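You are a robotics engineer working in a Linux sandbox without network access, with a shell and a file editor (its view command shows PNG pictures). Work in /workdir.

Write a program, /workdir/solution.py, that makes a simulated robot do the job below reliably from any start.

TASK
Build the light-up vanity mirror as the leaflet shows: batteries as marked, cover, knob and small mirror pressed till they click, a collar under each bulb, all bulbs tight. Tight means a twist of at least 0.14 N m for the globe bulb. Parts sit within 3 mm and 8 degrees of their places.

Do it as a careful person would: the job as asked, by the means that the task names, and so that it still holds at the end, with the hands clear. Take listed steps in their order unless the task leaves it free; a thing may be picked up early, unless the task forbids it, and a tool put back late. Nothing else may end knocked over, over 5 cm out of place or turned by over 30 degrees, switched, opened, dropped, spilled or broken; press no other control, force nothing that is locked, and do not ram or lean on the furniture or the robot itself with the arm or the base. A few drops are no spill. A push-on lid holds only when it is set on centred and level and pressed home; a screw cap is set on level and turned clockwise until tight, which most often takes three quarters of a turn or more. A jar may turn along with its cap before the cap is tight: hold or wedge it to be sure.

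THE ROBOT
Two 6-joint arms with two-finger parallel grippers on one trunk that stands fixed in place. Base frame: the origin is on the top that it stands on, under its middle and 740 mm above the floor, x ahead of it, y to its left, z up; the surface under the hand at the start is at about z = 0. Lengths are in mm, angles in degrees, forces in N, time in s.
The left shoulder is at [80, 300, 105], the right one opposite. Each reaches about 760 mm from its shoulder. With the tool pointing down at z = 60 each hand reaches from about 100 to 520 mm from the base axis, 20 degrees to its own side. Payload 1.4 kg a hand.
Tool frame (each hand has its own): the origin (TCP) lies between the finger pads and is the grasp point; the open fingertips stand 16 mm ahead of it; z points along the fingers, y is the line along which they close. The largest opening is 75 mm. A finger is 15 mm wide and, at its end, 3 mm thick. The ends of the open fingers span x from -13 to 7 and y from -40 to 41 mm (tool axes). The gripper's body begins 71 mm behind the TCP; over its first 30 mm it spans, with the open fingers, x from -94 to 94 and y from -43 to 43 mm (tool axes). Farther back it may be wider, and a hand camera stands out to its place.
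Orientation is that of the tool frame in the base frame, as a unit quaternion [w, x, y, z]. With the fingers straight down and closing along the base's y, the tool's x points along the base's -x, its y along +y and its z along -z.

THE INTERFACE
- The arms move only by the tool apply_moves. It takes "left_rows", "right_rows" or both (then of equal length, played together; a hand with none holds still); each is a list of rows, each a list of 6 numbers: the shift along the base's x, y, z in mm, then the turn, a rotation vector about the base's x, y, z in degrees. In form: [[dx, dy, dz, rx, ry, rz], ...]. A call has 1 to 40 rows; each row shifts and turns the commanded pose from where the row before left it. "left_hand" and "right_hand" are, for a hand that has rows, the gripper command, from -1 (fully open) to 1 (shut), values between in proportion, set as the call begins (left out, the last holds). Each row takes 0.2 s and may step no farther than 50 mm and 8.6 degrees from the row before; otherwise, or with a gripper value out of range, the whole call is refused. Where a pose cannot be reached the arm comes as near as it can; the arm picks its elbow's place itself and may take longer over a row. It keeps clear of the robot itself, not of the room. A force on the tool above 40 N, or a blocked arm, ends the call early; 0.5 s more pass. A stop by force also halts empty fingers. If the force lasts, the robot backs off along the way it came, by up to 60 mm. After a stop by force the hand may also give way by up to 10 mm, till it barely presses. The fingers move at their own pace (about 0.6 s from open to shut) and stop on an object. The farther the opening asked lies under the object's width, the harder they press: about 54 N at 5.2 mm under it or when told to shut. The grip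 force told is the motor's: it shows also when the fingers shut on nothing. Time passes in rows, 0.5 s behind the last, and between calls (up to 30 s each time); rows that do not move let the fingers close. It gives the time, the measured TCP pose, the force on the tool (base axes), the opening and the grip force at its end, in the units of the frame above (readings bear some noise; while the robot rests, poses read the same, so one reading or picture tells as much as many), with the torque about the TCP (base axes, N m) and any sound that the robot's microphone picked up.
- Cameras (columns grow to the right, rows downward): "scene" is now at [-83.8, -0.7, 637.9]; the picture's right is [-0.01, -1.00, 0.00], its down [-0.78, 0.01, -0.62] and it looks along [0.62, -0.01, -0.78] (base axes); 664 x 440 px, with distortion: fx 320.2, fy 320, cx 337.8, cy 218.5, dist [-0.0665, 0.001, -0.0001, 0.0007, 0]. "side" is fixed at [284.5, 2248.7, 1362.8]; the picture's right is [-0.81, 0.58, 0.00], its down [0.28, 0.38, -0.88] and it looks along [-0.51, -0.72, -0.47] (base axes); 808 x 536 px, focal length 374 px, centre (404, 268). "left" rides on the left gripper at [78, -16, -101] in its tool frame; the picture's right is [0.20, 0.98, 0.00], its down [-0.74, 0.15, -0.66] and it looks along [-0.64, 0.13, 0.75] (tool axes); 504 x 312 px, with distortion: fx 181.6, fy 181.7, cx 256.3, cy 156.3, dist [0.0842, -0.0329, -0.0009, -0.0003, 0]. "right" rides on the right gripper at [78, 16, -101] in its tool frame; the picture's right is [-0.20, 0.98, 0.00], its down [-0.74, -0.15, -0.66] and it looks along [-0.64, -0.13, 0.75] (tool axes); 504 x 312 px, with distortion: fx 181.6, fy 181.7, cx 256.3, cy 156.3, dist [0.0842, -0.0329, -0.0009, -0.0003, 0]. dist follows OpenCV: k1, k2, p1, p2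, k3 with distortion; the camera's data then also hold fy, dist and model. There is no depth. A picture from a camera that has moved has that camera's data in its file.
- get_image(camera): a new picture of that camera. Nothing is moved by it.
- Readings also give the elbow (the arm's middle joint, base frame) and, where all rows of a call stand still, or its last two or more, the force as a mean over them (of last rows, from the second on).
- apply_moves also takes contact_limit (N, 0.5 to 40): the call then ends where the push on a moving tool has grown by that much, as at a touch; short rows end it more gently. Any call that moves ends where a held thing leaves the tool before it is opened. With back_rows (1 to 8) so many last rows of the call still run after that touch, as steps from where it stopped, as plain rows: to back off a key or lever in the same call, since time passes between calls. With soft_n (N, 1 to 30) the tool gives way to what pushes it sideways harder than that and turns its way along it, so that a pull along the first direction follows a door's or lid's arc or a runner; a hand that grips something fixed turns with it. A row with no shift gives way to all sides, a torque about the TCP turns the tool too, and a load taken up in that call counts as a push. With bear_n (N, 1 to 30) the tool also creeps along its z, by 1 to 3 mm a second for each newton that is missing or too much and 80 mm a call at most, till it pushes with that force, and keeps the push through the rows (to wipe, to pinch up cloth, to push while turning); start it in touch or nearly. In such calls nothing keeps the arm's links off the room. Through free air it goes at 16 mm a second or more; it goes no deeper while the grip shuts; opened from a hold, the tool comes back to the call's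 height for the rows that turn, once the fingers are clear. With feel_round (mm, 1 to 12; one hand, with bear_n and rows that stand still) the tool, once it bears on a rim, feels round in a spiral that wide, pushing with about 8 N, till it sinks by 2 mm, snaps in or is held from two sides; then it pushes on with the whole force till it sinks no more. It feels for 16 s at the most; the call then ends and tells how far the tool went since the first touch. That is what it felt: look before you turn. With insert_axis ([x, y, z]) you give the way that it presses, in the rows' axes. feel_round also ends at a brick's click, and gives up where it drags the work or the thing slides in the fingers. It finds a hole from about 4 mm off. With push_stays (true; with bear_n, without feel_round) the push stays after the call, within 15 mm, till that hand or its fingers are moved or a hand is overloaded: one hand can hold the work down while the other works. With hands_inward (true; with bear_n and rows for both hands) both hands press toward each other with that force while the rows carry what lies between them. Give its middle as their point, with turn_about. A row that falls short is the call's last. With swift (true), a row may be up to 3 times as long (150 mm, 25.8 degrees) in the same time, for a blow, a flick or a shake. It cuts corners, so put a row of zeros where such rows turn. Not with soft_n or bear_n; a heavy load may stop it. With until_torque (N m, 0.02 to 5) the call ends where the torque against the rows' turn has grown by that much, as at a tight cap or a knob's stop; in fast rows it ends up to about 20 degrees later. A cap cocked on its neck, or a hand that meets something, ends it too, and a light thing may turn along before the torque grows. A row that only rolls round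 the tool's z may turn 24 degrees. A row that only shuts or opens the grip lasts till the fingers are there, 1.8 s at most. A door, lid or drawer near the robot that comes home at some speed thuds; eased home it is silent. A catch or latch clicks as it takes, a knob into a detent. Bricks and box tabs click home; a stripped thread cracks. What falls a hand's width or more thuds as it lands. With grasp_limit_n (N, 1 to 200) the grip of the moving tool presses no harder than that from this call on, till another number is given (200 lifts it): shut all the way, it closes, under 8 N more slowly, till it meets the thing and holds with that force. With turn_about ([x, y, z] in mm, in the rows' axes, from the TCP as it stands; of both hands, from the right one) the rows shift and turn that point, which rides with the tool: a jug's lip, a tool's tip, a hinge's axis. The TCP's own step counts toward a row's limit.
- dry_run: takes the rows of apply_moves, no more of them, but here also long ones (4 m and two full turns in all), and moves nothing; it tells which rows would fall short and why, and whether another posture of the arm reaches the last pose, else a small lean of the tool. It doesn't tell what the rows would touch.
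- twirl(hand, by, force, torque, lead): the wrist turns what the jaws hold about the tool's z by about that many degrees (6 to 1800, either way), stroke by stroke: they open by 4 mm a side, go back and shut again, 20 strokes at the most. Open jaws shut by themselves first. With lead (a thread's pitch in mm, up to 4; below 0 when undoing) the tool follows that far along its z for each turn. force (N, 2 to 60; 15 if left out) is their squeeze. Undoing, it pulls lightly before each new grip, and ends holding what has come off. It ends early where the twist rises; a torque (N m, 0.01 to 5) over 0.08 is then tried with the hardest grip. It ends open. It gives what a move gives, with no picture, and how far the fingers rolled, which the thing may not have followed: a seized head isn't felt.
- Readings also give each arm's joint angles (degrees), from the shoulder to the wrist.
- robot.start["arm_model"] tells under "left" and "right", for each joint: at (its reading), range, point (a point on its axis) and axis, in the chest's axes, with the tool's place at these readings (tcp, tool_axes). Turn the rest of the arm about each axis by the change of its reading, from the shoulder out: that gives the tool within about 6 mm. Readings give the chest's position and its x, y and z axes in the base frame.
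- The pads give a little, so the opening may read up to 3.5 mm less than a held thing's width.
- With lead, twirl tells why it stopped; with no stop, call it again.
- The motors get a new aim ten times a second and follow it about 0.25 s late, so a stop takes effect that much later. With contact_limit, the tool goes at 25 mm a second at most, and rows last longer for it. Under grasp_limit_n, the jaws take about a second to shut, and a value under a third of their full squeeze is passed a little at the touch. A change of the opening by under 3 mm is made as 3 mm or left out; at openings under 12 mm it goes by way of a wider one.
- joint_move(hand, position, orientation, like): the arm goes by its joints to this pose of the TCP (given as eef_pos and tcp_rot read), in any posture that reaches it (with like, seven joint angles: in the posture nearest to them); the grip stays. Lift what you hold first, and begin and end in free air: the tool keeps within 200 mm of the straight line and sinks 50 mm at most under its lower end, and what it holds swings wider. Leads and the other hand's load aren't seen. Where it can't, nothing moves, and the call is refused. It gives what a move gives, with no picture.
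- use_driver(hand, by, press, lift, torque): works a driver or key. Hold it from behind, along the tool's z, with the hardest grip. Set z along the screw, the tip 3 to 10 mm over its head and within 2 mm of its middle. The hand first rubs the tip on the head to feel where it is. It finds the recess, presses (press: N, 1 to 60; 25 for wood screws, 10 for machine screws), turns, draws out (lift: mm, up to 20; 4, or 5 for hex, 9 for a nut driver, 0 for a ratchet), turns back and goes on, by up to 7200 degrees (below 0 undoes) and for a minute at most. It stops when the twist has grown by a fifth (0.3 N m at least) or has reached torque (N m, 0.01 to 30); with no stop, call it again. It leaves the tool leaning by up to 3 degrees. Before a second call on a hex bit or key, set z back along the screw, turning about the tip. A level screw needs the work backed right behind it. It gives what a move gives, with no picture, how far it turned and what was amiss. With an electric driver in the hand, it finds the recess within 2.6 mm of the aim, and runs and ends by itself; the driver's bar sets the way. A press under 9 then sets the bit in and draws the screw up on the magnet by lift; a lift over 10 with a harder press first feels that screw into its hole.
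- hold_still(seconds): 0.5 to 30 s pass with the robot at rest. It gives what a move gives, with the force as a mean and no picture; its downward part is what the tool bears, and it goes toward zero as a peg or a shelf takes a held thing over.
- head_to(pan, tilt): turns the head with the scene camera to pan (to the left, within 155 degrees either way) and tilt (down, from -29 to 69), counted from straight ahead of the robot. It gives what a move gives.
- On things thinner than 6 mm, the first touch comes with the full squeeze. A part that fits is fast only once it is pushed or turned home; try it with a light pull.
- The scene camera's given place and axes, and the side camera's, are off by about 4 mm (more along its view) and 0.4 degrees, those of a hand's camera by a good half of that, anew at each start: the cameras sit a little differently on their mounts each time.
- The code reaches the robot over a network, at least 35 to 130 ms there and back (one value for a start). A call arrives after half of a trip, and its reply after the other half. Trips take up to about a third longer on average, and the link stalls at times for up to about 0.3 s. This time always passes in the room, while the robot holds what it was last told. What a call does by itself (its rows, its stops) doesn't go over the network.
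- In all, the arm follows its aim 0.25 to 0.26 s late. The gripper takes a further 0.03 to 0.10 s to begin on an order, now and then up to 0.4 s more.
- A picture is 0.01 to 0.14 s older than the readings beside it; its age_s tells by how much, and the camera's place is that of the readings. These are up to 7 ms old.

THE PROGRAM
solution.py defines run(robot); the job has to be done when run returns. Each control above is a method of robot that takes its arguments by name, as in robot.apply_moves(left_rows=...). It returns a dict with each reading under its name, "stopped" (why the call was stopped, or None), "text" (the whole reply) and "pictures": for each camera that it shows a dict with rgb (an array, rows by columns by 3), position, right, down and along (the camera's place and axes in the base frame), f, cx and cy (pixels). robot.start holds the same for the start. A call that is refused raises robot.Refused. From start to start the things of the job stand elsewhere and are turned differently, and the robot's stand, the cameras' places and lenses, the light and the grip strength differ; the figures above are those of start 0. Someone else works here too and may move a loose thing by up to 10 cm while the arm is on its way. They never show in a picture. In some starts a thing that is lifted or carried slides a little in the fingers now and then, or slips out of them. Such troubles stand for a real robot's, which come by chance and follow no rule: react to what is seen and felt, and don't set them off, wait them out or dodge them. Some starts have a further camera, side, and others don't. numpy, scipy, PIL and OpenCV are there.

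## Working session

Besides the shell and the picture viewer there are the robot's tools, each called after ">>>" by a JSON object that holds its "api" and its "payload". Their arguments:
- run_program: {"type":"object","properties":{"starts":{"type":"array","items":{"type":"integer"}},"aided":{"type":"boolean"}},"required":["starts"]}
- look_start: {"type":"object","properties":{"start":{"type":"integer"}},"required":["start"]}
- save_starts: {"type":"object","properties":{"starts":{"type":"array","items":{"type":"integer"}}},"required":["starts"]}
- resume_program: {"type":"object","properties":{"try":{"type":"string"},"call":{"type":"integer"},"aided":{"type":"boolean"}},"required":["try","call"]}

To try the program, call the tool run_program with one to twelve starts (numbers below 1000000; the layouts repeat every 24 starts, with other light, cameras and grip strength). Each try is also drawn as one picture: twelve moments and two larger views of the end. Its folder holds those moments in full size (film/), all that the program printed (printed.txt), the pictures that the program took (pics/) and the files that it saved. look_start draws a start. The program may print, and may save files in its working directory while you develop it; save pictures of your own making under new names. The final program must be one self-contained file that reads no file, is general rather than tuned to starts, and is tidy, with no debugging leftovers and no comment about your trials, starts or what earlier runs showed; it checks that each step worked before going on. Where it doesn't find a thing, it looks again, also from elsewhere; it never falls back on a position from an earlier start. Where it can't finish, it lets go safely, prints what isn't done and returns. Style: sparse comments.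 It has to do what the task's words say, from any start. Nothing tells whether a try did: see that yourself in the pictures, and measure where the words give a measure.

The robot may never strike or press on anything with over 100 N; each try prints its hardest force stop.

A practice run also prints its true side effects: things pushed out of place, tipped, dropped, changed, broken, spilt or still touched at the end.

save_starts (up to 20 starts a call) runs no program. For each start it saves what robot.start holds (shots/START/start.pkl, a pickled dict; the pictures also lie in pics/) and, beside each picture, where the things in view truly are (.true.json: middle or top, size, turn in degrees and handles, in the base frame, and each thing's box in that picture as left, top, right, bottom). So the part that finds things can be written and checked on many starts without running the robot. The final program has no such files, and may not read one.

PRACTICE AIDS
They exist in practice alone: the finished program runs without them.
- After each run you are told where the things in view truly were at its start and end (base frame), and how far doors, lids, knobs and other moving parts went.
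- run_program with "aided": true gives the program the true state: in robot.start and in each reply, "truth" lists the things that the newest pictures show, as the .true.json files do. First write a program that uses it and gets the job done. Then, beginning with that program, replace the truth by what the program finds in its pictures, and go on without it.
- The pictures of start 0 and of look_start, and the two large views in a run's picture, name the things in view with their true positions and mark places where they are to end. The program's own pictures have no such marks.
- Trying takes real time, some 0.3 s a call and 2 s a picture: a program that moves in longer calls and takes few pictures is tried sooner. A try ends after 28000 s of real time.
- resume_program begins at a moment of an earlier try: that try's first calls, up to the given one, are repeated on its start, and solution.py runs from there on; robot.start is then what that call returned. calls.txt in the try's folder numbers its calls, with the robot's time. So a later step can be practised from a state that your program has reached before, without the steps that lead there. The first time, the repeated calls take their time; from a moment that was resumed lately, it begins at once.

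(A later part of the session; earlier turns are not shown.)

```bash
cd /workdir && cat src/i_job.py
```

```text
# ----------------------------------------------------------------- the job

class Seat:
    def __init__(self, kind, xy, yaw=0):
        self.kind, self.T = kind, pose((*xy, kind.seat)) @ turn(Z, yaw)
        self.part = self.arm = None

    def done(self):
        return self.part is not None and self.part.fast


class Assembly(Handler):
    def prepare(self):
        views = self.calibrate()
        self.scan(self.cells(), views)
        plus = [('red', sign, spots((-1.5, 0, 1.5), sign * np.array([17, 18.5, 20]), 31)) for sign in (1, -1)]
        ends = colour_scores(plus, self.frame() @ pose([(*xy, 0) for xy in BAYS]), views)
        self.seats = ([Seat(Battery, xy, 90 if end > 0 else -90) for xy, end in zip(BAYS, ends)]
                      + [Seat(Cover, HOLDER, 90), Seat(Knob, SHAFT), Seat(Mirror, PEG)]
                      + [Seat(kind, xy) for kind in (Collar, Bulb) for xy in SOCKETS])

    def choose(self, seat):
        """The next carry for this seat, and whether it ends there."""
        parts, goal = [p for p in self.loose() if isinstance(p, seat.kind)], self.frame() @ seat.T
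        if not parts:
            self.scan(self.cells(True))
            raise Trouble(f'no {seat.kind.name} was in sight')
        for part in parts:
            part.T = self.grounded(part)
        price = lambda plan: plan.cost + 12 * plan.part.failures + 150 * max(0, .4 - plan.part.score)
        direct = min((self.direct_plan(p, p.T, goal) for p in parts), key=price)
        if direct.cost > 36 or direct.part.failures > 1:
            parts.sort(key=lambda p: norm((p.T - goal)[:3, 3]) + 200 * p.failures - 500 * p.score)
            for part in parts:
                relay = self.relay_plan(part, goal)
                if price(relay) + 4 < price(direct):
                    return relay, False
        if direct.grasp is None:
            for part in parts:
                part.failures += 1
            raise Trouble(f'no {seat.kind.name} can be taken')
        return direct, True

    def confirm(self, arm, part):
        """Look whether the part is in its seat, from other sides too before denying it."""
        for attempt in range(3):
            if not attempt or self.face(arm, part.T[:3, 3] + self.random.normal(0, 10, 3), (150, 260), 45):
                view = self.sight(arm, False)
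                T, share = fit_part(type(part)(part.T), part.T, [view], part.T, (2, 2, 1.5, 4, 4, 4), (4, 2, 2))
                miss, ray = gap(T, part.T)[:3], unit(T[:3, 3] - view.T[:3, 3])
                if share > .33 and norm(miss - .6 * ray * (ray @ miss)) < 3 and self.lean(part, T) < 8:
                    return True
        return False

    def fit(self, plan, seat):
        arm, part = plan.arm, plan.part
        before = self.frame()
        self.pick(arm, part, plan.grasp)
        goal, arm.clicked = inv(before) @ self.adapted(plan, before @ seat.T @ part.alike()), False
        for _ in range(3):
            self.insert(arm, goal)
            if part.clicks and norm(part.T[:3, 3]) < 30:
                self.press(arm)
            if arm.clicked or not part.clicks or self.depth(arm) < (part.rim - part.lodge) / 2 + 1:
                break
            self.rise(arm, 25, raised)
        else:
            raise Trouble(f'the {part.name} does not stay in')
        self.let_go(arm)
        seat.part, seat.arm, part.place, part.fast, part.turned = part, arm, goal, arm.clicked, 0
        part.T = self.frame() @ part.sitting()
        self.doubt(.4, .15)
        self.rise(arm, 45, step=8)

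    def secure(self, seat):
        """Press or turn the part home, unless it has clicked; what stays loose is taken up anew."""
        arm, part = seat.arm, seat.part
        there = part.fast or self.confirm(arm, part)
        if there and not part.fast:
            if isinstance(part, Bulb):
                part.fast = self.screw(part)
            else:
                part.fast = not part.clicks or self.tap(arm, part) or self.tap(arm, part)
        if part.fast:
            return
        if part.turned > THREAD and there:
            part.turned = THREAD
        else:
            seat.part, part.place = None, None
            part.failures += 1
            self.suspects += [] if there else [part.T[:3, 3]]
        raise Trouble(f'the {part.name} is not home')

    def free_hands(self):
        """Lift the hands, and put back what they hold."""
        for arm in self.arms:
            part = arm.held
            if part and not self.holds(arm):
                arm.held = None
                self.mislay(part, arm.tool())
            elif not part and arm.tool()[2, 3] < 140:
                self.grip(arm, arm.opening + 12)
            if arm.tool()[2, 3] < 140:
                with contextlib.suppress(Trouble):
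                    self.rise(arm, 45, raised)
            arm.resync()
            if arm.held:
                self.put_back(arm)

    def reframe(self):
        middle = self.frame()[:3, 3] + 30 * Z
        for arm in sorted(self.arms, key=lambda arm: norm(middle - arm.foot[:3, 3])) * 2:
            if self.face(arm, middle + self.random.normal(0, 20, 3), (300, 420), 50):
                view = self.snap(arm)
                if self.register(view) or self.find_frame(view):
                    return
        raise Trouble('the mirror frame is not to be seen')

    def recover(self):
        self.free_hands()
        self.reframe()
        if self.suspects:
            cells = self.cells(True)
            near = norm(cells[:, None, :2] - np.array(self.suspects)[:, :2], axis=2).min(1) < 150
            if near.any():
                self.scan(cells[near])
            self.suspects = []

    def fill(self, seat):
        shaken = False
        for _ in range(20):
            plan = None
            try:
                if shaken:
                    self.recover()
                shaken = False
                if seat.part:
                    return self.secure(seat)
                plan, final = self.choose(seat)
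                if final:
                    self.fit(plan, seat)
                else:
                    self.pick(plan.arm, plan.part, plan.grasp)
                    self.lay(plan.arm, self.adapted(plan, plan.goal @ plan.part.twins[::3]))
            except (Trouble, self.robot.Refused) as trouble:
                print(f'trying again: {trouble}')
                shaken = True
                if plan:
                    plan.part.failures += 1
        raise Trouble(f'the {seat.kind.name} could not be fitted')

    def finish(self):
        for _ in range(3):
            with contextlib.suppress(Trouble, self.robot.Refused):
                self.free_hands()
                for arm in self.arms:
                    self.park(arm)
                return


def run(robot):
    job = Assembly(robot)
    try:
        job.prepare()
        for seat in job.seats:
            job.fill(seat)
        print('the mirror is built')
    except (Trouble, robot.Refused) as trouble:
        missing = ', '.join(seat.kind.name for seat in job.seats if not seat.done())
        print(f'{trouble}; not fitted: {missing or "any part"}')
    job.finish()
```

```bash
cd /workdir && cat src/h_hands.py
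```

```text
# ------------------------------------------------------- taking and setting down

class Handler(Planner):
    def grip(self, arm, opening, force=200):
        arm.send([arm.command], grasp_limit_n=force, **{f'{arm.name}_hand': 1 - min(75, opening) / 37.5})

    def go(self, arm, T, step=14, **options):
        path = arm.straight(T)
        if arm.margin(path).min() < -3:
            raise Trouble('out of reach')
        return arm.glide(path, step, rest=1, **options)

    def above(self, arm, T, height, lift=away, ease=0):
        """Joint angles as near to this height over T as the arm reaches; ease trades height for margin."""
        heights = np.linspace(height, 10, 16)
        a = arm.solve(np.array([lift(T, h) for h in heights]))
        margin = arm.margin(a)
        if margin.max() < 1:
            raise Trouble('out of reach')
        return a[np.where(margin > 1, heights + ease * np.minimum(margin, 9), 0).argmax()]

    def rise(self, arm, height, lift=away, step=10):
        arm.learn(self.go(arm, arm.tool(self.above(arm, arm.tool(), height, lift)), step))

    def holds(self, arm):
        return abs(arm.opening - arm.held.grasp.width) < 2.5 + .05 * arm.held.grasp.width

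    def weigh(self, arm, view, clear=True):
        """Fit where the held part sits in the hand; it may have slid down or turned between the pads."""
        part, near = arm.held, copy.copy(view)
        if not self.holds(arm):
            raise Trouble(f'the {part.name} slipped out')
        near.T, down = arm.mount(), -arm.tool()[2, :3] * [1, 0, 1]
        ray = unit(part.guess[:3, 3] - near.T[:3, 3])
        spread = np.diag([1, 1.3, 1, 2, part.wobble, 2]) ** 2
        spread[:3, :3] += 1.5 ** 2 * np.outer(ray, ray) + 3 ** 2 * np.outer(down, down)
        fits = [fit_part(part, part.T, [near], part.guess, spread, (4, 3, 2, 2))]
        if clear:
            shifts = np.array([k * down + x * X for k in range(-3, 13) for x in (-2, 0, 2)])
            spins = np.outer([0, 3, -3, 6, -6, 10, -10, 15, -15, 21, -21, 28, -28, 36, -36], Y)
            fits += [fit_part(part, T, [near], pose(part.guess[:3, 3], T[:3, :3]), spread, (3, 2, 2))
                     for T in promising(part, part.guess, near, shifts, spins)]

        def merit(fit):
            step = gap(fit[0], part.guess)
            return (fit[1] + .3 * colour_scores(part.marks, fit[0][None], [near])[0]
                    - .02 * np.sqrt(step @ np.linalg.solve(spread, step)))
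        part.T, part.share = max(fits, key=merit)
        if clear:
            part.guess = part.T

    def spot(self, part, view):
        """Make sure that the part lies about where it was thought to, and follow it."""
        before = part.T
        if view.shows(part.outline(before, view.T[:3, 3])[0]).mean() < .4:
            return
        self.examine(part, [view], (5, 3, 2))
        others = [p for p in self.loose() if p is not part]
        for rival in self.detect(before[:3, 3] + spots((-25, 0, 25), (-25, 0, 25), 0), [view], [type(part)]):
            if rival.score > part.score + .06 and not any(map(rival.overlaps, others)):
                part.T, part.score = rival.T, rival.score
        if part.score < min(.45, .17 + .1 * part.failures):
            self.mislay(part, before)
            raise Trouble(f'the {part.name} is gone')
        twins = part.T @ part.twins
        part.T = twins[np.einsum('kij,ij->k', twins[:, :3, :3], before[:3, :3]).argmax()]
        change = gap(part.T, before)
        if norm(change[:3]) > 16 or norm(change[3:]) > 18:
            raise Trouble(f'the {part.name} lies otherwise')

    def mislay(self, part, T):
        self.parts.remove(part)
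        self.suspects.append(T[:3, 3])

    def pinch(self, arm, part, grasp):
        """Shut on the part, and not on the rails that it may lie between."""
        T = part.T @ grasp.T
        for attempt in range(7):
            self.go(arm, T, 7)
            short = gap(arm.tool(), T)[2]
            if short > 4:
                self.snags.append(T)
                self.go(arm, away(T, short + 5), 6)
                if attempt > 2:
                    break
                T = raised(part.T @ grasp.T, 1.5) @ pose(self.random.uniform(-2.5, 2.5) * Y)
                continue
            self.grip(arm, 0, 8)
            extra = arm.opening - grasp.width
            if -.06 * grasp.width < extra < 2.5:
                return self.grip(arm, 0, part.grip)
            self.grip(arm, grasp.spread)
            if not isinstance(part, Battery):
                break
            T = raised(T, 2 if extra > 0 else -2.5)
            self.go(arm, away(T, 8), 6)
        self.suspects.append(part.T[:3, 3])
        raise Trouble(f'no hold on the {part.name}')

    def pick(self, arm, part, grasp):
        self.park(self.other(arm))
        arm.resync()
        self.travel(arm, self.above(arm, part.T @ grasp.T, 85, ease=3))
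        self.grip(arm, grasp.spread)
        self.spot(part, self.look(arm))
        arm.learn(self.go(arm, arm.tool(self.above(arm, part.T @ grasp.T, 28))))
        self.spot(part, self.look(arm))
        self.pinch(arm, part, grasp)
        part.grasp = grasp
        part.origin, part.T = (part.T, arm.tool()), inv(arm.tool()) @ part.T
        part.T[1, 3] = 0
        part.guess, part.holder, arm.held = part.T, arm, part
        self.rise(arm, 35, raised)
        self.weigh(arm, self.look(arm))

    def let_go(self, arm):
        part = arm.held
        arm.send([arm.aim(arm.angles())] * 2)
        self.grip(arm, arm.opening + 3.5)
        self.grip(arm, arm.opening + 6)
        part.T, part.holder, arm.held = arm.tool() @ part.T, None, None

    def lay(self, arm, goal):
        part = arm.held
        self.travel(arm, self.above(arm, goal @ inv(part.T), 25, raised))
        self.weigh(arm, self.look(arm))
        self.go(arm, raised(goal, -.5) @ inv(part.T), 5)
        self.let_go(arm)
        part.T = goal
        self.rise(arm, 45, step=8)

    def put_back(self, arm):
        part, (place, tool) = arm.held, arm.held.origin
        lowest = lambda T: (carried(T, part.balls) @ [0, 0, 1, -1]).min()
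        self.travel(arm, self.above(arm, tool, 35, raised))
        self.go(arm, raised(tool, lowest(place) - lowest(tool @ part.T) + .5), 5)
        self.let_go(arm)
        self.suspects.append(place[:3, 3])
        self.rise(arm, 45, step=8)

    def sight(self, arm, clear=True):
        """Look at the frame and the held part, and note how far off the arm's own idea is."""
        view = self.look(arm)
        if view.local is None and clear and view.quality[1] > 40:
            self.doubt(4, 1.5)
            if not self.register(view, 5) and not self.register(view, 14):
                raise Trouble('the frame is not where it was')
        if view.local is not None or clear:
            arm.fix = view.T @ inv(arm.tool() @ arm.mount())
        if arm.held:
            self.weigh(arm, view, clear)
        return view

    def seen(self, arm):
        """The held part's pose in the frame's axes."""
        return inv(self.frame()) @ arm.fix @ arm.tool() @ arm.held.T

    def tool_for(self, arm, wanted):
        return inv(arm.fix) @ self.frame() @ wanted @ inv(arm.held.T)

    def peck(self, arm, aim):
        """Hover over the aim, then come down by the shoulder alone so that no other joint slips."""
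        miss = np.zeros(3)
        for _ in range(6):
            a = arm.solve(self.tool_for(arm, pose(-.3 * miss - arm.bias) @ aim))
            if arm.margin(a) < -1:
                raise Trouble('out of reach')
            way = self.frame()[:3, :3].T @ jacobian(a)[:3, 1]
            swing = np.eye(6)[1] / -way[2]
            arm.glide([a - 4.5 * swing], 3, rest=1)
            miss = gap(self.seen(arm), aim)[:3]
            miss, height = miss - way * miss[2] / way[2], miss[2]
            arm.bias = np.clip(arm.bias + .2 * miss, -5, 5)
            if norm(miss) < .9:
                break
        arm.glide([arm.angles() + (height + 7.5) * swing], 2.5, rest=1)

    def depth(self, arm):
        """Look how far the held part's highest end is above its lodging."""
        self.sight(arm, False)
        part, T = arm.held, self.seen(arm)
        return T[2, 3] + part.span * abs(T[2, 0]) - part.lodge

    def sink(self, arm, goal, offset, bias):
        """Follow the part down past the rim; tells whether it is lodged."""
        part = arm.held
        for attempt in range(3):
            self.go(arm, self.tool_for(arm, pose(offset + (part.lodge - part.seat - 2) * Z) @ goal), 3, push=-2 * Z)
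            height, T = self.depth(arm) - max(0, bias), self.seen(arm)
            offset, drop = gap(T, goal)[:3] * [1, 1, 0], part.rim - part.lodge
            if not part.stem or norm(offset) > 8 or height > drop - 1.5:
                return height < drop / 2 and norm(offset) < 8
            if height < 2.2 + .4 * attempt and norm(offset) < 4.5:
                return True
            # The thread's tip is in the socket's mouth, so the globe's offset tells how the bulb leans.
            tip = np.degrees(np.cross(T[:3, 2], unit(offset + part.stem * Z)))
            part.T = part.guess = part.T @ inv(T) @ moved(T, np.r_[0, 0, 0, tip])
            offset = 0 * offset
        return False

    def insert(self, arm, goal):
        """Lower the held part into its seat, trying wherever it most likely is until it passes the rim."""
        part, arm.bias = arm.held, np.zeros(3)
        top = raised(goal, part.rim - part.seat)
        self.travel(arm, self.above(arm, self.frame() @ top @ inv(part.T), 22, raised))
        self.sight(arm)
        arm.learn(self.go(arm, self.tool_for(arm, raised(top, 9)), 6))
        eye = inv(self.frame()) @ self.sight(arm, False).T
        ray, ahead = unit((self.seen(arm) - eye)[:3, 3]), np.cross((self.seen(arm) @ inv(part.T))[:3, 1], Z)
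        doubt = 1.7 ** 2 * np.outer(ray, ray) + (part.stem / 22) ** 2 * np.outer(ahead, ahead) + .7 ** 2 * np.eye(3)
        mean, grid = np.zeros(3), spots(*[np.arange(-7, 7.1, .5)] * 2, 0)
        fits = lambda offsets: np.exp(-norm((offsets @ goal[:3, :3])[..., :2] / part.slack, axis=-1) ** 4)
        near, untried, levels = fits(grid[:, None] - grid), np.ones(len(grid)), []
        for attempt in range(20):
            d = (grid - mean)[:, :2]
            aim = grid[(near @ (untried * (1 + (d @ np.linalg.inv(doubt[:2, :2]) * d).sum(1) / 4) ** -3)).argmax()]
            self.peck(arm, pose(aim + mean[2] * Z) @ top)
            landed = gap(self.seen(arm), top)[:3]
            if landed[2] < np.percentile(levels or [-.5], 70) - 1.5:
                if self.sink(arm, goal, landed * [1, 1, 0], mean[2]):
                    break
                slope = self.seen(arm)[:3, 0]
                if isinstance(part, Cover) and abs(slope[2]) > .025:
                    untried[(grid - landed * [1, 1, 0]) @ slope * np.sign(slope[2]) < 1.5] *= .3
                self.go(arm, self.tool_for(arm, pose(landed * [1, 1, 0] + 5 * Z) @ top), 4)
            else:
                if not levels:
                    gain = doubt[2] / (doubt[2, 2] + .6 ** 2)
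                    mean, doubt = gain * np.clip(landed[2], -1.5, 4), doubt - np.outer(gain, doubt[2])
                levels.append(landed[2])
            untried *= (1 - .7 * fits(grid - landed)) * (1 - .3 * fits(grid - aim))
            if attempt % 5 == 4:
                self.go(arm, self.tool_for(arm, raised(top, 12)), 6)
                arm.resync()
                self.sight(arm)
        else:
            raise Trouble(f'the {part.name} does not go in')
        if self.lean(part, self.seen(arm)) > 9 + part.stem / 8:
            raise Trouble(f'the {part.name} has turned in the fingers')

    def lean(self, part, T):
        return abs(90 - angle(T[:3, 0], Z)) if isinstance(part, Battery) else angle(T[:3, 2], Z)

    def press(self, arm):
        """Push down harder and harder until it clicks."""
        force = 6
        while force < 32 and not arm.clicked:
            force += 4.5
            arm.send([arm.aim(arm.angles(), 0, -f * Z) for f in (force - 2, force, force)])
        arm.send([arm.aim(arm.angles(), 0, -f * Z) for f in (force / 2, 0)])

    def tap(self, arm, part):
        """Press a part with the shut fingertips; tells whether it clicked."""
        spin, tilt = combinations(range(0, 360, 15), (0, 12, -12, 24, -24))
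        T = (self.frame() @ pose((*part.place[:2, 3], part.lodge + part.half))
             @ turn(Z, spin) @ turn(Y, tilt) @ DOWN @ pose((-2, 0, -16)))
        cost = self.rate(arm, part, T, 0, 20) + .05 * norm(np.nan_to_num(arm.solve(T)) - arm.angles(), axis=1)
        arm.clicked = False
        if np.isfinite(cost.min()):
            T = T[cost.argmin()]
            self.grip(arm, 0, 20)
            self.travel(arm, self.above(arm, T, 14, raised))
            self.go(arm, raised(T, -2), 4)
            self.press(arm)
            self.rise(arm, 45, raised)
            self.grip(arm, 60)
        return arm.clicked

    def stroke(self, arm, T):
        """Sweep through the poses; gives the twist that the wrist holds at the end."""
        a = arm.solve(inv(arm.fix) @ T)
        if arm.margin(a).min() < -3:
            raise Trouble('out of reach')
        arm.glide(a, rest=1)
        return arm.reply[f'{arm.name}_wrist_torque'][2]

    def screw(self, part):
        """Turn the bulb in until the pinching pads slip at a twist well over the one asked."""
        (merit, G), arm = max(((self.sweep_plan(arm, part), arm) for arm in self.arms), key=lambda o: o[0][0])
        if G is None:
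            raise Trouble('no room to turn the bulb')
        poses = lambda count=len(G): self.frame() @ part.sitting() @ G[(len(G) - count) // 2:][:count]
        self.park(self.other(arm))
        self.travel(arm, self.above(arm, poses()[0], 50))
        self.grip(arm, 54)
        self.sight(arm)
        self.go(arm, inv(arm.fix) @ poses()[0], 8)
        idle, force, firm = np.clip(self.stroke(arm, poses()), 0, .08), 19, 0
        while firm < 2 and part.turned < 1.6 * THREAD:
            count = min(len(G), max(8, (THREAD - part.turned) // 5 + 1))
            if count > 8:
                self.sight(arm, False)
            back = norm((inv(arm.fix) @ poses() - arm.tool())[:, :3, :3], axis=(1, 2)).argmin()
            self.stroke(arm, poses()[(len(G) - count) // 2:back + 1][::-1])
            self.grip(arm, 0, force)
            if abs(arm.opening - part.width) > 4:
                raise Trouble('no hold on the bulb')
            part.turned += 5 * (count - 1)
            twist = self.stroke(arm, poses(count)) - idle
            firm = firm + 1 if twist > 1.3 * TIGHT and part.turned > THREAD else 0
            if not firm and part.turned > 1.15 * THREAD:
                force = min(30, 1.1 * force)
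            self.grip(arm, 52)
        self.rise(arm, 50, step=8)
        return firm == 2
```

```bash
cd /workdir && cat src/c_room.py src/g_plan.py src/f_find.py
```

```text
# ------------------------------------------------------- shapes and clearance

class Solid:
    """A box, or with two sizes an upright cylinder, rounded outward by pad."""

    def __init__(self, T, half, pad=0, floor=False, profile=None):
        self.T, self.half, self.pad, self.floor = T, np.array(half, float), pad, floor
        self.reach, self.profile = norm(self.half) + pad, profile

    def distance(self, points):
        p = (points - self.T[:3, 3]) @ self.T[:3, :3]
        if len(self.half) == 2:
            p = np.stack([np.hypot(p[..., 0], p[..., 1]), p[..., 2]], -1)
        q = abs(p) - self.half
        return norm(np.maximum(q, 0), axis=-1) + np.minimum(q.max(-1), 0) - self.pad

    def outline(self, eye):
        """Points, tangents and outward normals of the silhouette seen from eye."""
        e = (eye - self.T[:3, 3]) @ self.T[:3, :3]
        if not self.half.any():
            out, k = circle(36) @ along(e, e)[:3, :3].T, self.pad / norm(e)
            rows = [(self.pad * (k * unit(e) + np.sqrt(1 - k * k) * out), np.cross(out, unit(e)), out)]
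        elif len(self.half) == 2:
            rows, out = [], circle(int(self.half[0] + 14))
            corners = np.vstack([self.profile[0] * [0, 1], self.profile, self.profile[-1] * [0, 1]])
            normals = unit(np.diff(corners, axis=0)[:, ::-1] * [1, -1])
            for (r, z), (r2, z2), n, m in zip(corners[1:], corners[2:], normals, normals[1:]):
                sight = np.c_[out @ e - r, np.full(len(out), e[2] - z)]
                o = out[(sight @ n > 0) != (sight @ m > 0)]
                rows.append((r * o + z * Z, np.cross(o, Z), unit((n + m)[0] * o + (n + m)[1] * Z)))
                lean = m[0] * r - m[1] * (e[2] - z)
                for s in (1, -1) if abs(lean) < m[0] * norm(e[:2]) else ():
                    o = turn(Z, heading(e) + s * np.degrees(np.arccos(lean / m[0] / norm(e[:2]))))[:3, 0]
                    run, count = (r2 - r) * o + (z2 - z) * Z, int(abs(z2 - z) / 3) + 1
                    p = r * o + z * Z + np.outer((np.arange(count) + .5) / count, run)
                    rows.append((p, 0 * p + unit(run), 0 * p + m[0] * o + m[1] * Z))
        else:
            rows = []
            for (i, j, k), s, t in itertools.product(((0, 1, 2), (1, 2, 0), (2, 0, 1)), (1, -1), (1, -1)):
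                if (s * e[j] > self.half[j]) != (t * e[k] > self.half[k]):
                    out, run = s * np.eye(3)[j] + t * np.eye(3)[k], np.eye(3)[i]
                    p = out * self.half + np.linspace(-run, run, int(self.half[i] / 4) + 4) * (self.half[i] - 2)
                    n = unit(np.cross(run, e - out * self.half))
                    n *= np.sign(n @ out)
                    rows.append((p + self.pad * n, 0 * p + run, 0 * p + n))
        p, tangents, outward = map(np.vstack, zip(*rows))
        return apply(self.T, p), tangents @ self.T[:3, :3].T, outward @ self.T[:3, :3].T


def lathed(*profile, T=np.eye(4)):
    """A round solid from its radii and heights, bottom first."""
    profile = np.array(profile, float)
    middle = (profile[0, 1] + profile[-1, 1]) / 2
    return Solid(T @ pose(middle * Z), (profile[:, 0].max(), profile[-1, 1] - middle), profile=profile - [0, middle])


def beads(a, b, radius, count):
    return np.c_[np.linspace(a, b, count), np.full(count, radius)]


def finger_balls():
    rows = []
    for z, thick, count in ((14, 2, 3), (9, 2.6, 4), (2, 3.6, 5), (-7, 5.5, 6), (-17, 9, 6),
                            (-29, 14, 5), (-43, 20, 4), (-58, 24, 5)):
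        r, back = max(2, thick / 2), np.interp(z, [-55, -40, 16], [-94, -58, -3])
        rows.append(beads((7 - r, thick / 2, z), (back + r, thick / 2, z), r, count))
    return np.vstack(rows)


FINGER = finger_balls()
PALM = np.vstack([beads((-78, y, -80), (-8, y, -80), 17, 3) for y in (-26, 0, 26)]
                 + [beads((-44, 0, -115), (-44, 0, -165), 32, 2)])


def hand_balls(arm, opening):
    side = FINGER + [0, opening / 2, 0, 0]
    lens = arm.given_mount[:3, 3] - 20 * arm.given_mount[:3, 2]
    return np.vstack([side, side * [1, -1, 1, 1], PALM, np.r_[lens, 19]])


def carried(T, balls):
    centres = apply(T, balls[:, :3])
    return np.concatenate([centres, np.broadcast_to(balls[:, 3:], centres.shape[:-1] + (1,))], -1)


LINK_BALLS = [(1, beads((0, 0, 150), (0, 0, 264), 44, 3)), (2, beads((30, 0, 55), (245, 0, 60), 40, 5)),
              (3, beads((20, 0, 0), (74, 0, 65), 40, 2))]


def body_balls(arm, a, hand):
    F = arm.base() @ links(a)
    return np.concatenate([carried(F[..., i, :, :], b) for i, b in LINK_BALLS + [(6, hand)]], -2)


def inner_room(a, hand):
    """How much nearer the hand may come to the arm's own upper link."""
    F = links(a)
    p = apply(inv(F[..., 1, :, :]) @ F[..., 6, :, :], hand[:, :3])
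    p[..., 2] -= np.clip(p[..., 2], 0, 264)
    return (norm(p, axis=-1) - hand[:, 3]).min(-1) - 48


def clearance(balls, solids, table=True):
    """The least distance, for each set of balls, from the table and the solids."""
    centres, radii = balls[..., :3], balls[..., 3]
    least = np.minimum(centres[..., 2] - radii, 45) if table else np.full(radii.shape, 45.)
    for solid in solids:
        near = ((centres - solid.T[:3, 3]) ** 2).sum(-1) < (solid.reach + radii + least) ** 2
        least[near] = np.minimum(least[near], solid.distance(centres[near]) - radii[near])
    return least.min(-1)


# ------------------------------------------------- the kit, in the frame's axes

BOARD_TOP, RACK_TOP, FRAME_TOP, SOCKET_TOP = 8, 29, 30, 50
SOCKETS = [(x, y) for x in (97, 26, -45) for y in (138, -138)]
RACK_HOLES = [(x, y) for x in (-95, -10, 75) for y in (240, -240)]
BAYS = [(-100, y) for y in (-28, 32, 92)]
PEG, SHAFT, HOLDER = (-22, -62), (-100, -115), (-100, 32)
THREAD, TIGHT = 1080, .14


def frame_solids(frame):
    return ([Solid(frame @ pose((0, 0, 19)), (131, 170, 11), floor=True),
             Solid(frame @ pose((26.4, 0, 30)), (94, 108, 2.3), floor=True),
             Solid(frame @ pose((*PEG, 36)), (5, 6)), Solid(frame @ pose((*SHAFT, 35)), (3, 5))]
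            + [Solid(frame @ pose((-100, y, 35)), (10.5, 12, 6)) for y in (-58, 2, 62, 122)]
            + [Solid(frame @ pose((*xy, 40)), (12, 10)) for xy in SOCKETS])


def board_solids(board):
    leaflet = board @ pose((248, 0, 140)) @ turn(Y, 36.1)
    return ([Solid(board @ pose((105, 0, 4)), (250, 440, 4), floor=True),
             Solid(leaflet @ pose((60, 0, 0)), (61, 211, 165)),
             Solid(board @ pose((880, 0, 0)), (500, 2000, 2000))]
            + [Solid(board @ pose((-10, y, 18.5)), (111, 18, 10.5)) for y in (240, -240)])


def support(board, frame, points):
    """The height of what a thing at these points would rest on."""
    b, f = abs(apply(inv(board @ pose((105, 0, 0))), points)), abs(apply(inv(frame), points))
    height = np.where((b[..., 0] < 250) & (b[..., 1] < 440), BOARD_TOP, 0.)
    return np.where((f[..., 0] < 131) & (f[..., 1] < 170), FRAME_TOP, height)


# ---------------------------------------------------------- choosing a grasp

Plan = collections.namedtuple('Plan', 'cost arm part grasp goal')


def away(T, height):
    """Tool poses raised within the plane between the fingers."""
    y = T[..., :3, 1]
    return pose(height * unit(Z - y[..., 2:] * y)) @ T


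class Planner(Bench):
    def rate(self, arm, part, T, opening, rise):
        """The cost of putting the tool at each pose from above; infinite where it can't."""
        cost = np.full(len(T), np.inf)
        a, above = arm.solve(T), arm.solve(away(T, rise))
        margin = np.minimum(arm.margin(a), arm.margin(above))
        ok = (margin > 2.5) & (T[:, 2, 2] < -.45)
        if not ok.any():
            return cost
        other = self.other(arm)
        solids = self.solids(None, [part]) + self.arm_solids(other, other.home)
        near = [s for s in solids if s.distance(T[ok][:, :3, 3]).min() < 330]
        floors, things = [s for s in near if s.floor], [s for s in near if not s.floor]
        hand = hand_balls(arm, opening)
        low, high = body_balls(arm, a[ok], hand), body_balls(arm, above[ok], hand)
        fingers = np.arange(2 * len(FINGER)) + low.shape[1] - len(hand)
        room = np.minimum(clearance(low, things, table=False), clearance(high, things, table=False))
        body = np.minimum(clearance(np.delete(low, fingers, 1), floors + things), inner_room(a[ok], hand))
        tips = clearance(low[:, fingers], floors)
        penalty = (40 * np.exp(-room / 2.5) + 40 * np.exp(-body / 5) + 30 * np.exp(-margin[ok] / 5)
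                   + .008 * angle(T[ok][:, :3, 2], -Z) ** 2 + .02 * abs(a[ok][:, 5]))
        aside = np.min([clearance(low[:, fingers] + [*d, 0], floors) for d in 3.5 * circle(4)], 0)
        penalty += 18 * (aside < 0)
        for snag in self.snags:
            skew = 90 - abs(90 - angle(T[ok][:, :3, 1], snag[:3, 1]))
            penalty += 45 * np.exp(-(norm((T[ok] - snag)[:, :3, 3], axis=1) / 18) ** 2 - (skew / 20) ** 2)
        cost[ok] = np.where((room > 1 - 2.5 * min(2, part.failures)) & (body > 3) & (tips > .5), penalty, np.inf)
        return cost

    def outlook(self, arm, T):
        """A cost for seeing little of the frame from these tool poses."""
        p = apply(inv(T @ arm.mount()) @ self.frame(), PROBES[::3])
        x, y = p[..., 0] / p[..., 2], p[..., 1] / p[..., 2]
        seen = (p[..., 2] > 30) & (abs(x) < 1.25) & (abs(y) < .8) & ((y < -.2) | (abs(x) > .55))
        return 25 * np.exp(-seen.sum(-1) / 12)

    def carry_plan(self, arm, part, start, goals, later=None):
        """The cheapest grasp to take the part at start and set it at one of the goals.

        later is what each goal will cost afterwards; without it the goals are on the frame.
        """
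        options = []
        for family in part.grasps(later is None):
            cost = family.cost + self.rate(arm, part, start @ family.T, family.spread, 30)
            cost += self.random.uniform(0, 8 * part.failures, len(cost))
            options += [family._replace(T=G, cost=c) for G, c in zip(family.T, cost) if c < np.inf]
        best, known = Plan(np.inf, arm, part, None, None), {}
        for grasp in sorted(options, key=lambda grasp: grasp.cost):
            if grasp.cost + (0 if later is None else later.min()) >= best.cost:
                break
            T = goals @ grasp.T
            keys = [t.tobytes() for t in (T + 1e-7).round(2) + 0]
            if any(key not in known for key in keys):
                cost = self.rate(arm, part, T, grasp.width + 8, 22)
                known.update(zip(keys, cost + (self.outlook(arm, T) if later is None else later)))
            cost = grasp.cost + np.array([known[key] for key in keys])
            if cost.min() < best.cost:
                best = Plan(cost.min(), arm, part, grasp, goals[cost.argmin()])
        return best

    def adapted(self, plan, goals):
        """The goal to head for, now that it is known how the part sits in the hand."""
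        arm, part = plan.arm, plan.part
        goals = np.concatenate([plan.goal[None], goals])
        T = goals @ inv(part.T)
        cost = self.rate(arm, part, raised(T, 3), arm.opening + 8, 20) + self.outlook(arm, T)
        if arm.margin(arm.solve(raised(T[0], np.array([0, 22])))).min() > 1:
            cost[0] = min(cost[0] - 10, 99 if norm(gap(part.T, inv(plan.grasp.T))[3:]) < 9 else np.inf)
        if np.isinf(cost.min()):
            raise Trouble(f'the {part.name} sits badly in the fingers')
        return goals[cost.argmin()]

    def direct_plan(self, part, start, goal):
        arms = [arm for arm in self.arms if max(norm((T - arm.foot)[:2, 3]) for T in (start, goal)) < 720]
        plans = [self.carry_plan(arm, part, start, goal @ part.alike()) for arm in arms]
        return min(plans + [Plan(np.inf, None, part, None, None)], key=lambda plan: plan.cost)

    def free_spots(self, part, arms):
        """Poses in which the part can lie for a while, handy for these arms."""
        points = apply(self.board, spots(range(-280, 181, 20), range(-420, 421, 20), 0))
        points[:, 2] = self.floor(points)
        things = [s for s in self.solids(None, [part]) if not s.floor] + frame_solids(self.frame())[:1]
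        room = clearance(np.c_[points + 25 * Z, 0 * points[:, 0] + 35][:, None], things, False)
        merit = 2 * room - sum(abs(norm(points - arm.foot[:3, 3], axis=1) - 290) for arm in arms)
        poses = []
        for i in peaks(np.where((room > 8) & (points[:, 0] > 90), merit + 1e3, 0), points, 45, 30, 0):
            T = pose(points[i]) @ part.rests()
            balls = carried(T, part.balls)
            level = (self.floor(balls[:, None, :, :3] + 22 * circle(4)[:, None]) == points[i, 2]).all((1, 2))
            poses.append(T[level & (clearance(balls, things, False) > 16)])
        return np.concatenate([T for T in poses if len(T)][:5] + [np.zeros((0, 4, 4))])

    def relay_plan(self, part, goal):
        """The cheapest way to lay the part down where it is easier to take to the goal."""
        nearest = lambda T: min(self.arms, key=lambda arm: norm((T - arm.foot)[:2, 3]))
        arm, alike = nearest(part.T), part.alike()
        rests = self.free_spots(part, (arm, nearest(goal)))
        later = np.array([self.direct_plan(part, T, goal).cost for T in rests])
        keep = np.argsort(later)[:14]
        if not np.isfinite(later).any():
            return Plan(np.inf, arm, part, None, None)
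        return self.carry_plan(arm, part, part.T, (rests[keep, None] @ alike).reshape(-1, 4, 4),
                               np.repeat(later[keep], len(alike)))

    def sweep_plan(self, arm, part):
        """The best clockwise sweep of the tool round a standing bulb, in the bulb's axes."""
        best = (-np.inf, None)
        for tilt in (0, 9, -9, 17, -17, 25, -25, 33, -33):
            G = turn(Z, np.arange(360, -180, -5)) @ turn(Y, tilt) @ DOWN @ pose((0, 0, -4))
            T = self.frame() @ part.place @ G
            cost = np.maximum(*(self.rate(arm, part, raised(T, h), 54, 20) for h in (0, part.lodge - part.seat)))
            good = (cost - .008 * tilt ** 2 < 15)[1:] & (abs(np.diff(arm.solve(T), axis=0)).max(1) < 11)
            for start in np.flatnonzero(good[:72]):
                count = np.r_[good[start:start + 32], False].argmin()
                merit = count - cost[start + 1:start + count + 1].mean()
                if count > 5 and merit > best[0]:
                    best = (merit, G[start + 1:start + count + 1])
        return best

    def floor(self, points):
        return support(self.board, self.frame(), points)

    def settle(self, part, T, views, reaches):
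        """Fit a resting part; it is taken to lie level unless it looks much more like being propped up."""
        floors = self.floor(apply(T, part.balls[:, :3]))
        rests = [pose((*T[:2, 3], floors.mean() + part.half)) @ turn(Z, heading(T[:3, 0]))]
        starts, loose, doubt = [T], rests[0], .1 * (np.ptp(floors) == 0)
        if isinstance(part, Bulb):
            for stand in self.stands():
                if norm(stand - T[:3, 3]) < 13:
                    mean = pose((*T[:2, 3], stand[2]))
                    return fit_part(part, pose(T[:3, 3]), views, mean, (9, 9, 2, .2, .2, .2), reaches)
            drops = {12.2, floors[0] - floors[-1] + 12.2}
            rests = [pose((*T[:2, 3], floors[0] + part.half)) @ turn(Z, heading(T[:3, 2]))
                     @ turn(Y, np.degrees(np.arccos(min(1, drop / 43)))) for drop in drops]
            starts, loose, doubt = [pose(T[:3, 3], rest[:3, :3]) for rest in rests], T, .17
        fits = [fit_part(part, S, views, rest, (9, 9, 1.8, 1.5, 1.5, 9), reaches) for S, rest in zip(starts, rests)]
        level = max(fits, key=lambda fit: fit[1])
        propped = fit_part(part, T, views, loose, (9, 9, 5, 12, 12, 9), (3, *reaches))
        return propped if propped[1] > level[1] + doubt else level

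    def stands(self):
        """Where the globe of a loose, upright bulb can be."""
        return np.vstack([apply(self.board, [(*xy, 57) for xy in RACK_HOLES]),
                          apply(self.frame(), [(*xy, Bulb.lodge) for xy in SOCKETS])])

    def grounded(self, part):
        """The part's pose, lifted out of what it lies on."""
        floors = [s for s in self.solids(None, self.parts) if s.floor]
        return raised(part.T, max(0, -clearance(part.spheres(None), floors)))

    def candidates(self, kind, cells, views):
        rest = pose(cells + np.outer(self.floor(cells) + kind.half, Z))
        if kind is Bulb:
            holes = [p for p in self.stands() if norm(cells[:, :2] - p[:2], axis=1).min() < 15]
            p = np.vstack([rest[:, :3, 3], rest[:, :3, 3] + 13 * Z, *holes])
            p = p[colour_scores([('white', 1, 8 * circle(3))], pose(p), views) > .5]
            score = globe_scores(p, views)
            return [T for i in peaks(score, p, 25, 12, .2) for T in neck_poses(p[i], views)]
        if len(kind.yaws) > 1:
            middle = [(kind.marks[0][0], 1, np.array([(0, 0, kind.half / 2)]))]
            rest = rest[colour_scores(middle, rest, views) > .4]
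            rest = rest[::1 + len(rest) // 1500]
            rest = (rest[:, None] @ turn(Z, kind.yaws)).reshape(-1, 4, 4)
        else:
            colour, _, points = kind.marks[0]
            rest = rest[colour_scores([(colour, 1, points[::4])], rest, views) > .15]
        score = colour_scores(kind.marks, rest, views)
        return [rest[i] for i in peaks(score, rest[:, :3, 3], 14, 2 * kind.count + 3, .25)]

    def examine(self, part, views, reaches=(3, 2, 2)):
        """Refit a resting part, and score how surely it lies there."""
        part.T, share = self.settle(part, part.T, views, reaches)
        part.score = share * min(1, colour_scores(part.marks, part.T[None], views)[0] + .25)
        return part.score

    def loose(self):
        return [part for part in self.parts if part.place is None and not part.holder]

    def detect(self, cells, views, kinds=KINDS):
        """All loose parts that the views show near the cells, best first."""
        fine = (cells[:, None] * [1, 1, 0] + spots(*[np.arange(-10.5, 11, 4.2)] * 2, 0)).reshape(-1, 3)
        fixed = [s for s in self.solids(None, self.parts) if not s.floor]
        fitted = [part for part in self.parts if part.place is not None]
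        found, kept = [], []
        for kind in kinds:
            for part in map(kind, self.candidates(kind, fine, views)):
                near = best_views(part, part.T, views, 4)
                if not near or self.examine(part, near) < .2:
                    continue
                free = lambda solids: all(s.distance(part.T[:3, 3]) > part.half - 4 for s in solids)
                if (part.score > .5 or free(fixed)) and all(free(p.solids()) for p in fitted):
                    found.append(part)
        for part in sorted(found, key=lambda p: -p.score):
            if not any(map(part.overlaps, kept)):
                kept.append(part)
        return kept

    def scan(self, cells, views=()):
        """Look the cells over and renew what is known of the loose parts there."""
        views = [*views, *self.survey(cells)]
        for view in views:
            view.T = view.arm.camera(view.state, view.arm.errors) if view.local is None else self.frame() @ view.local
        found = self.detect(cells, views)
        for old in self.loose():
            same = [part for part in found if part.overlaps(old)]
            for part in same:
                part.failures = old.failures
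            if same or norm(cells[:, :2] - old.T[:2, 3], axis=1).min() < 18:
                self.parts.remove(old)
        self.parts += found
        for kind in KINDS:
            same = sorted((p for p in self.parts if type(p) is kind), key=lambda p: -p.score - (p.place is not None))
            self.parts = [p for p in self.parts if p not in same[kind.count:] or p.score > .45]
```

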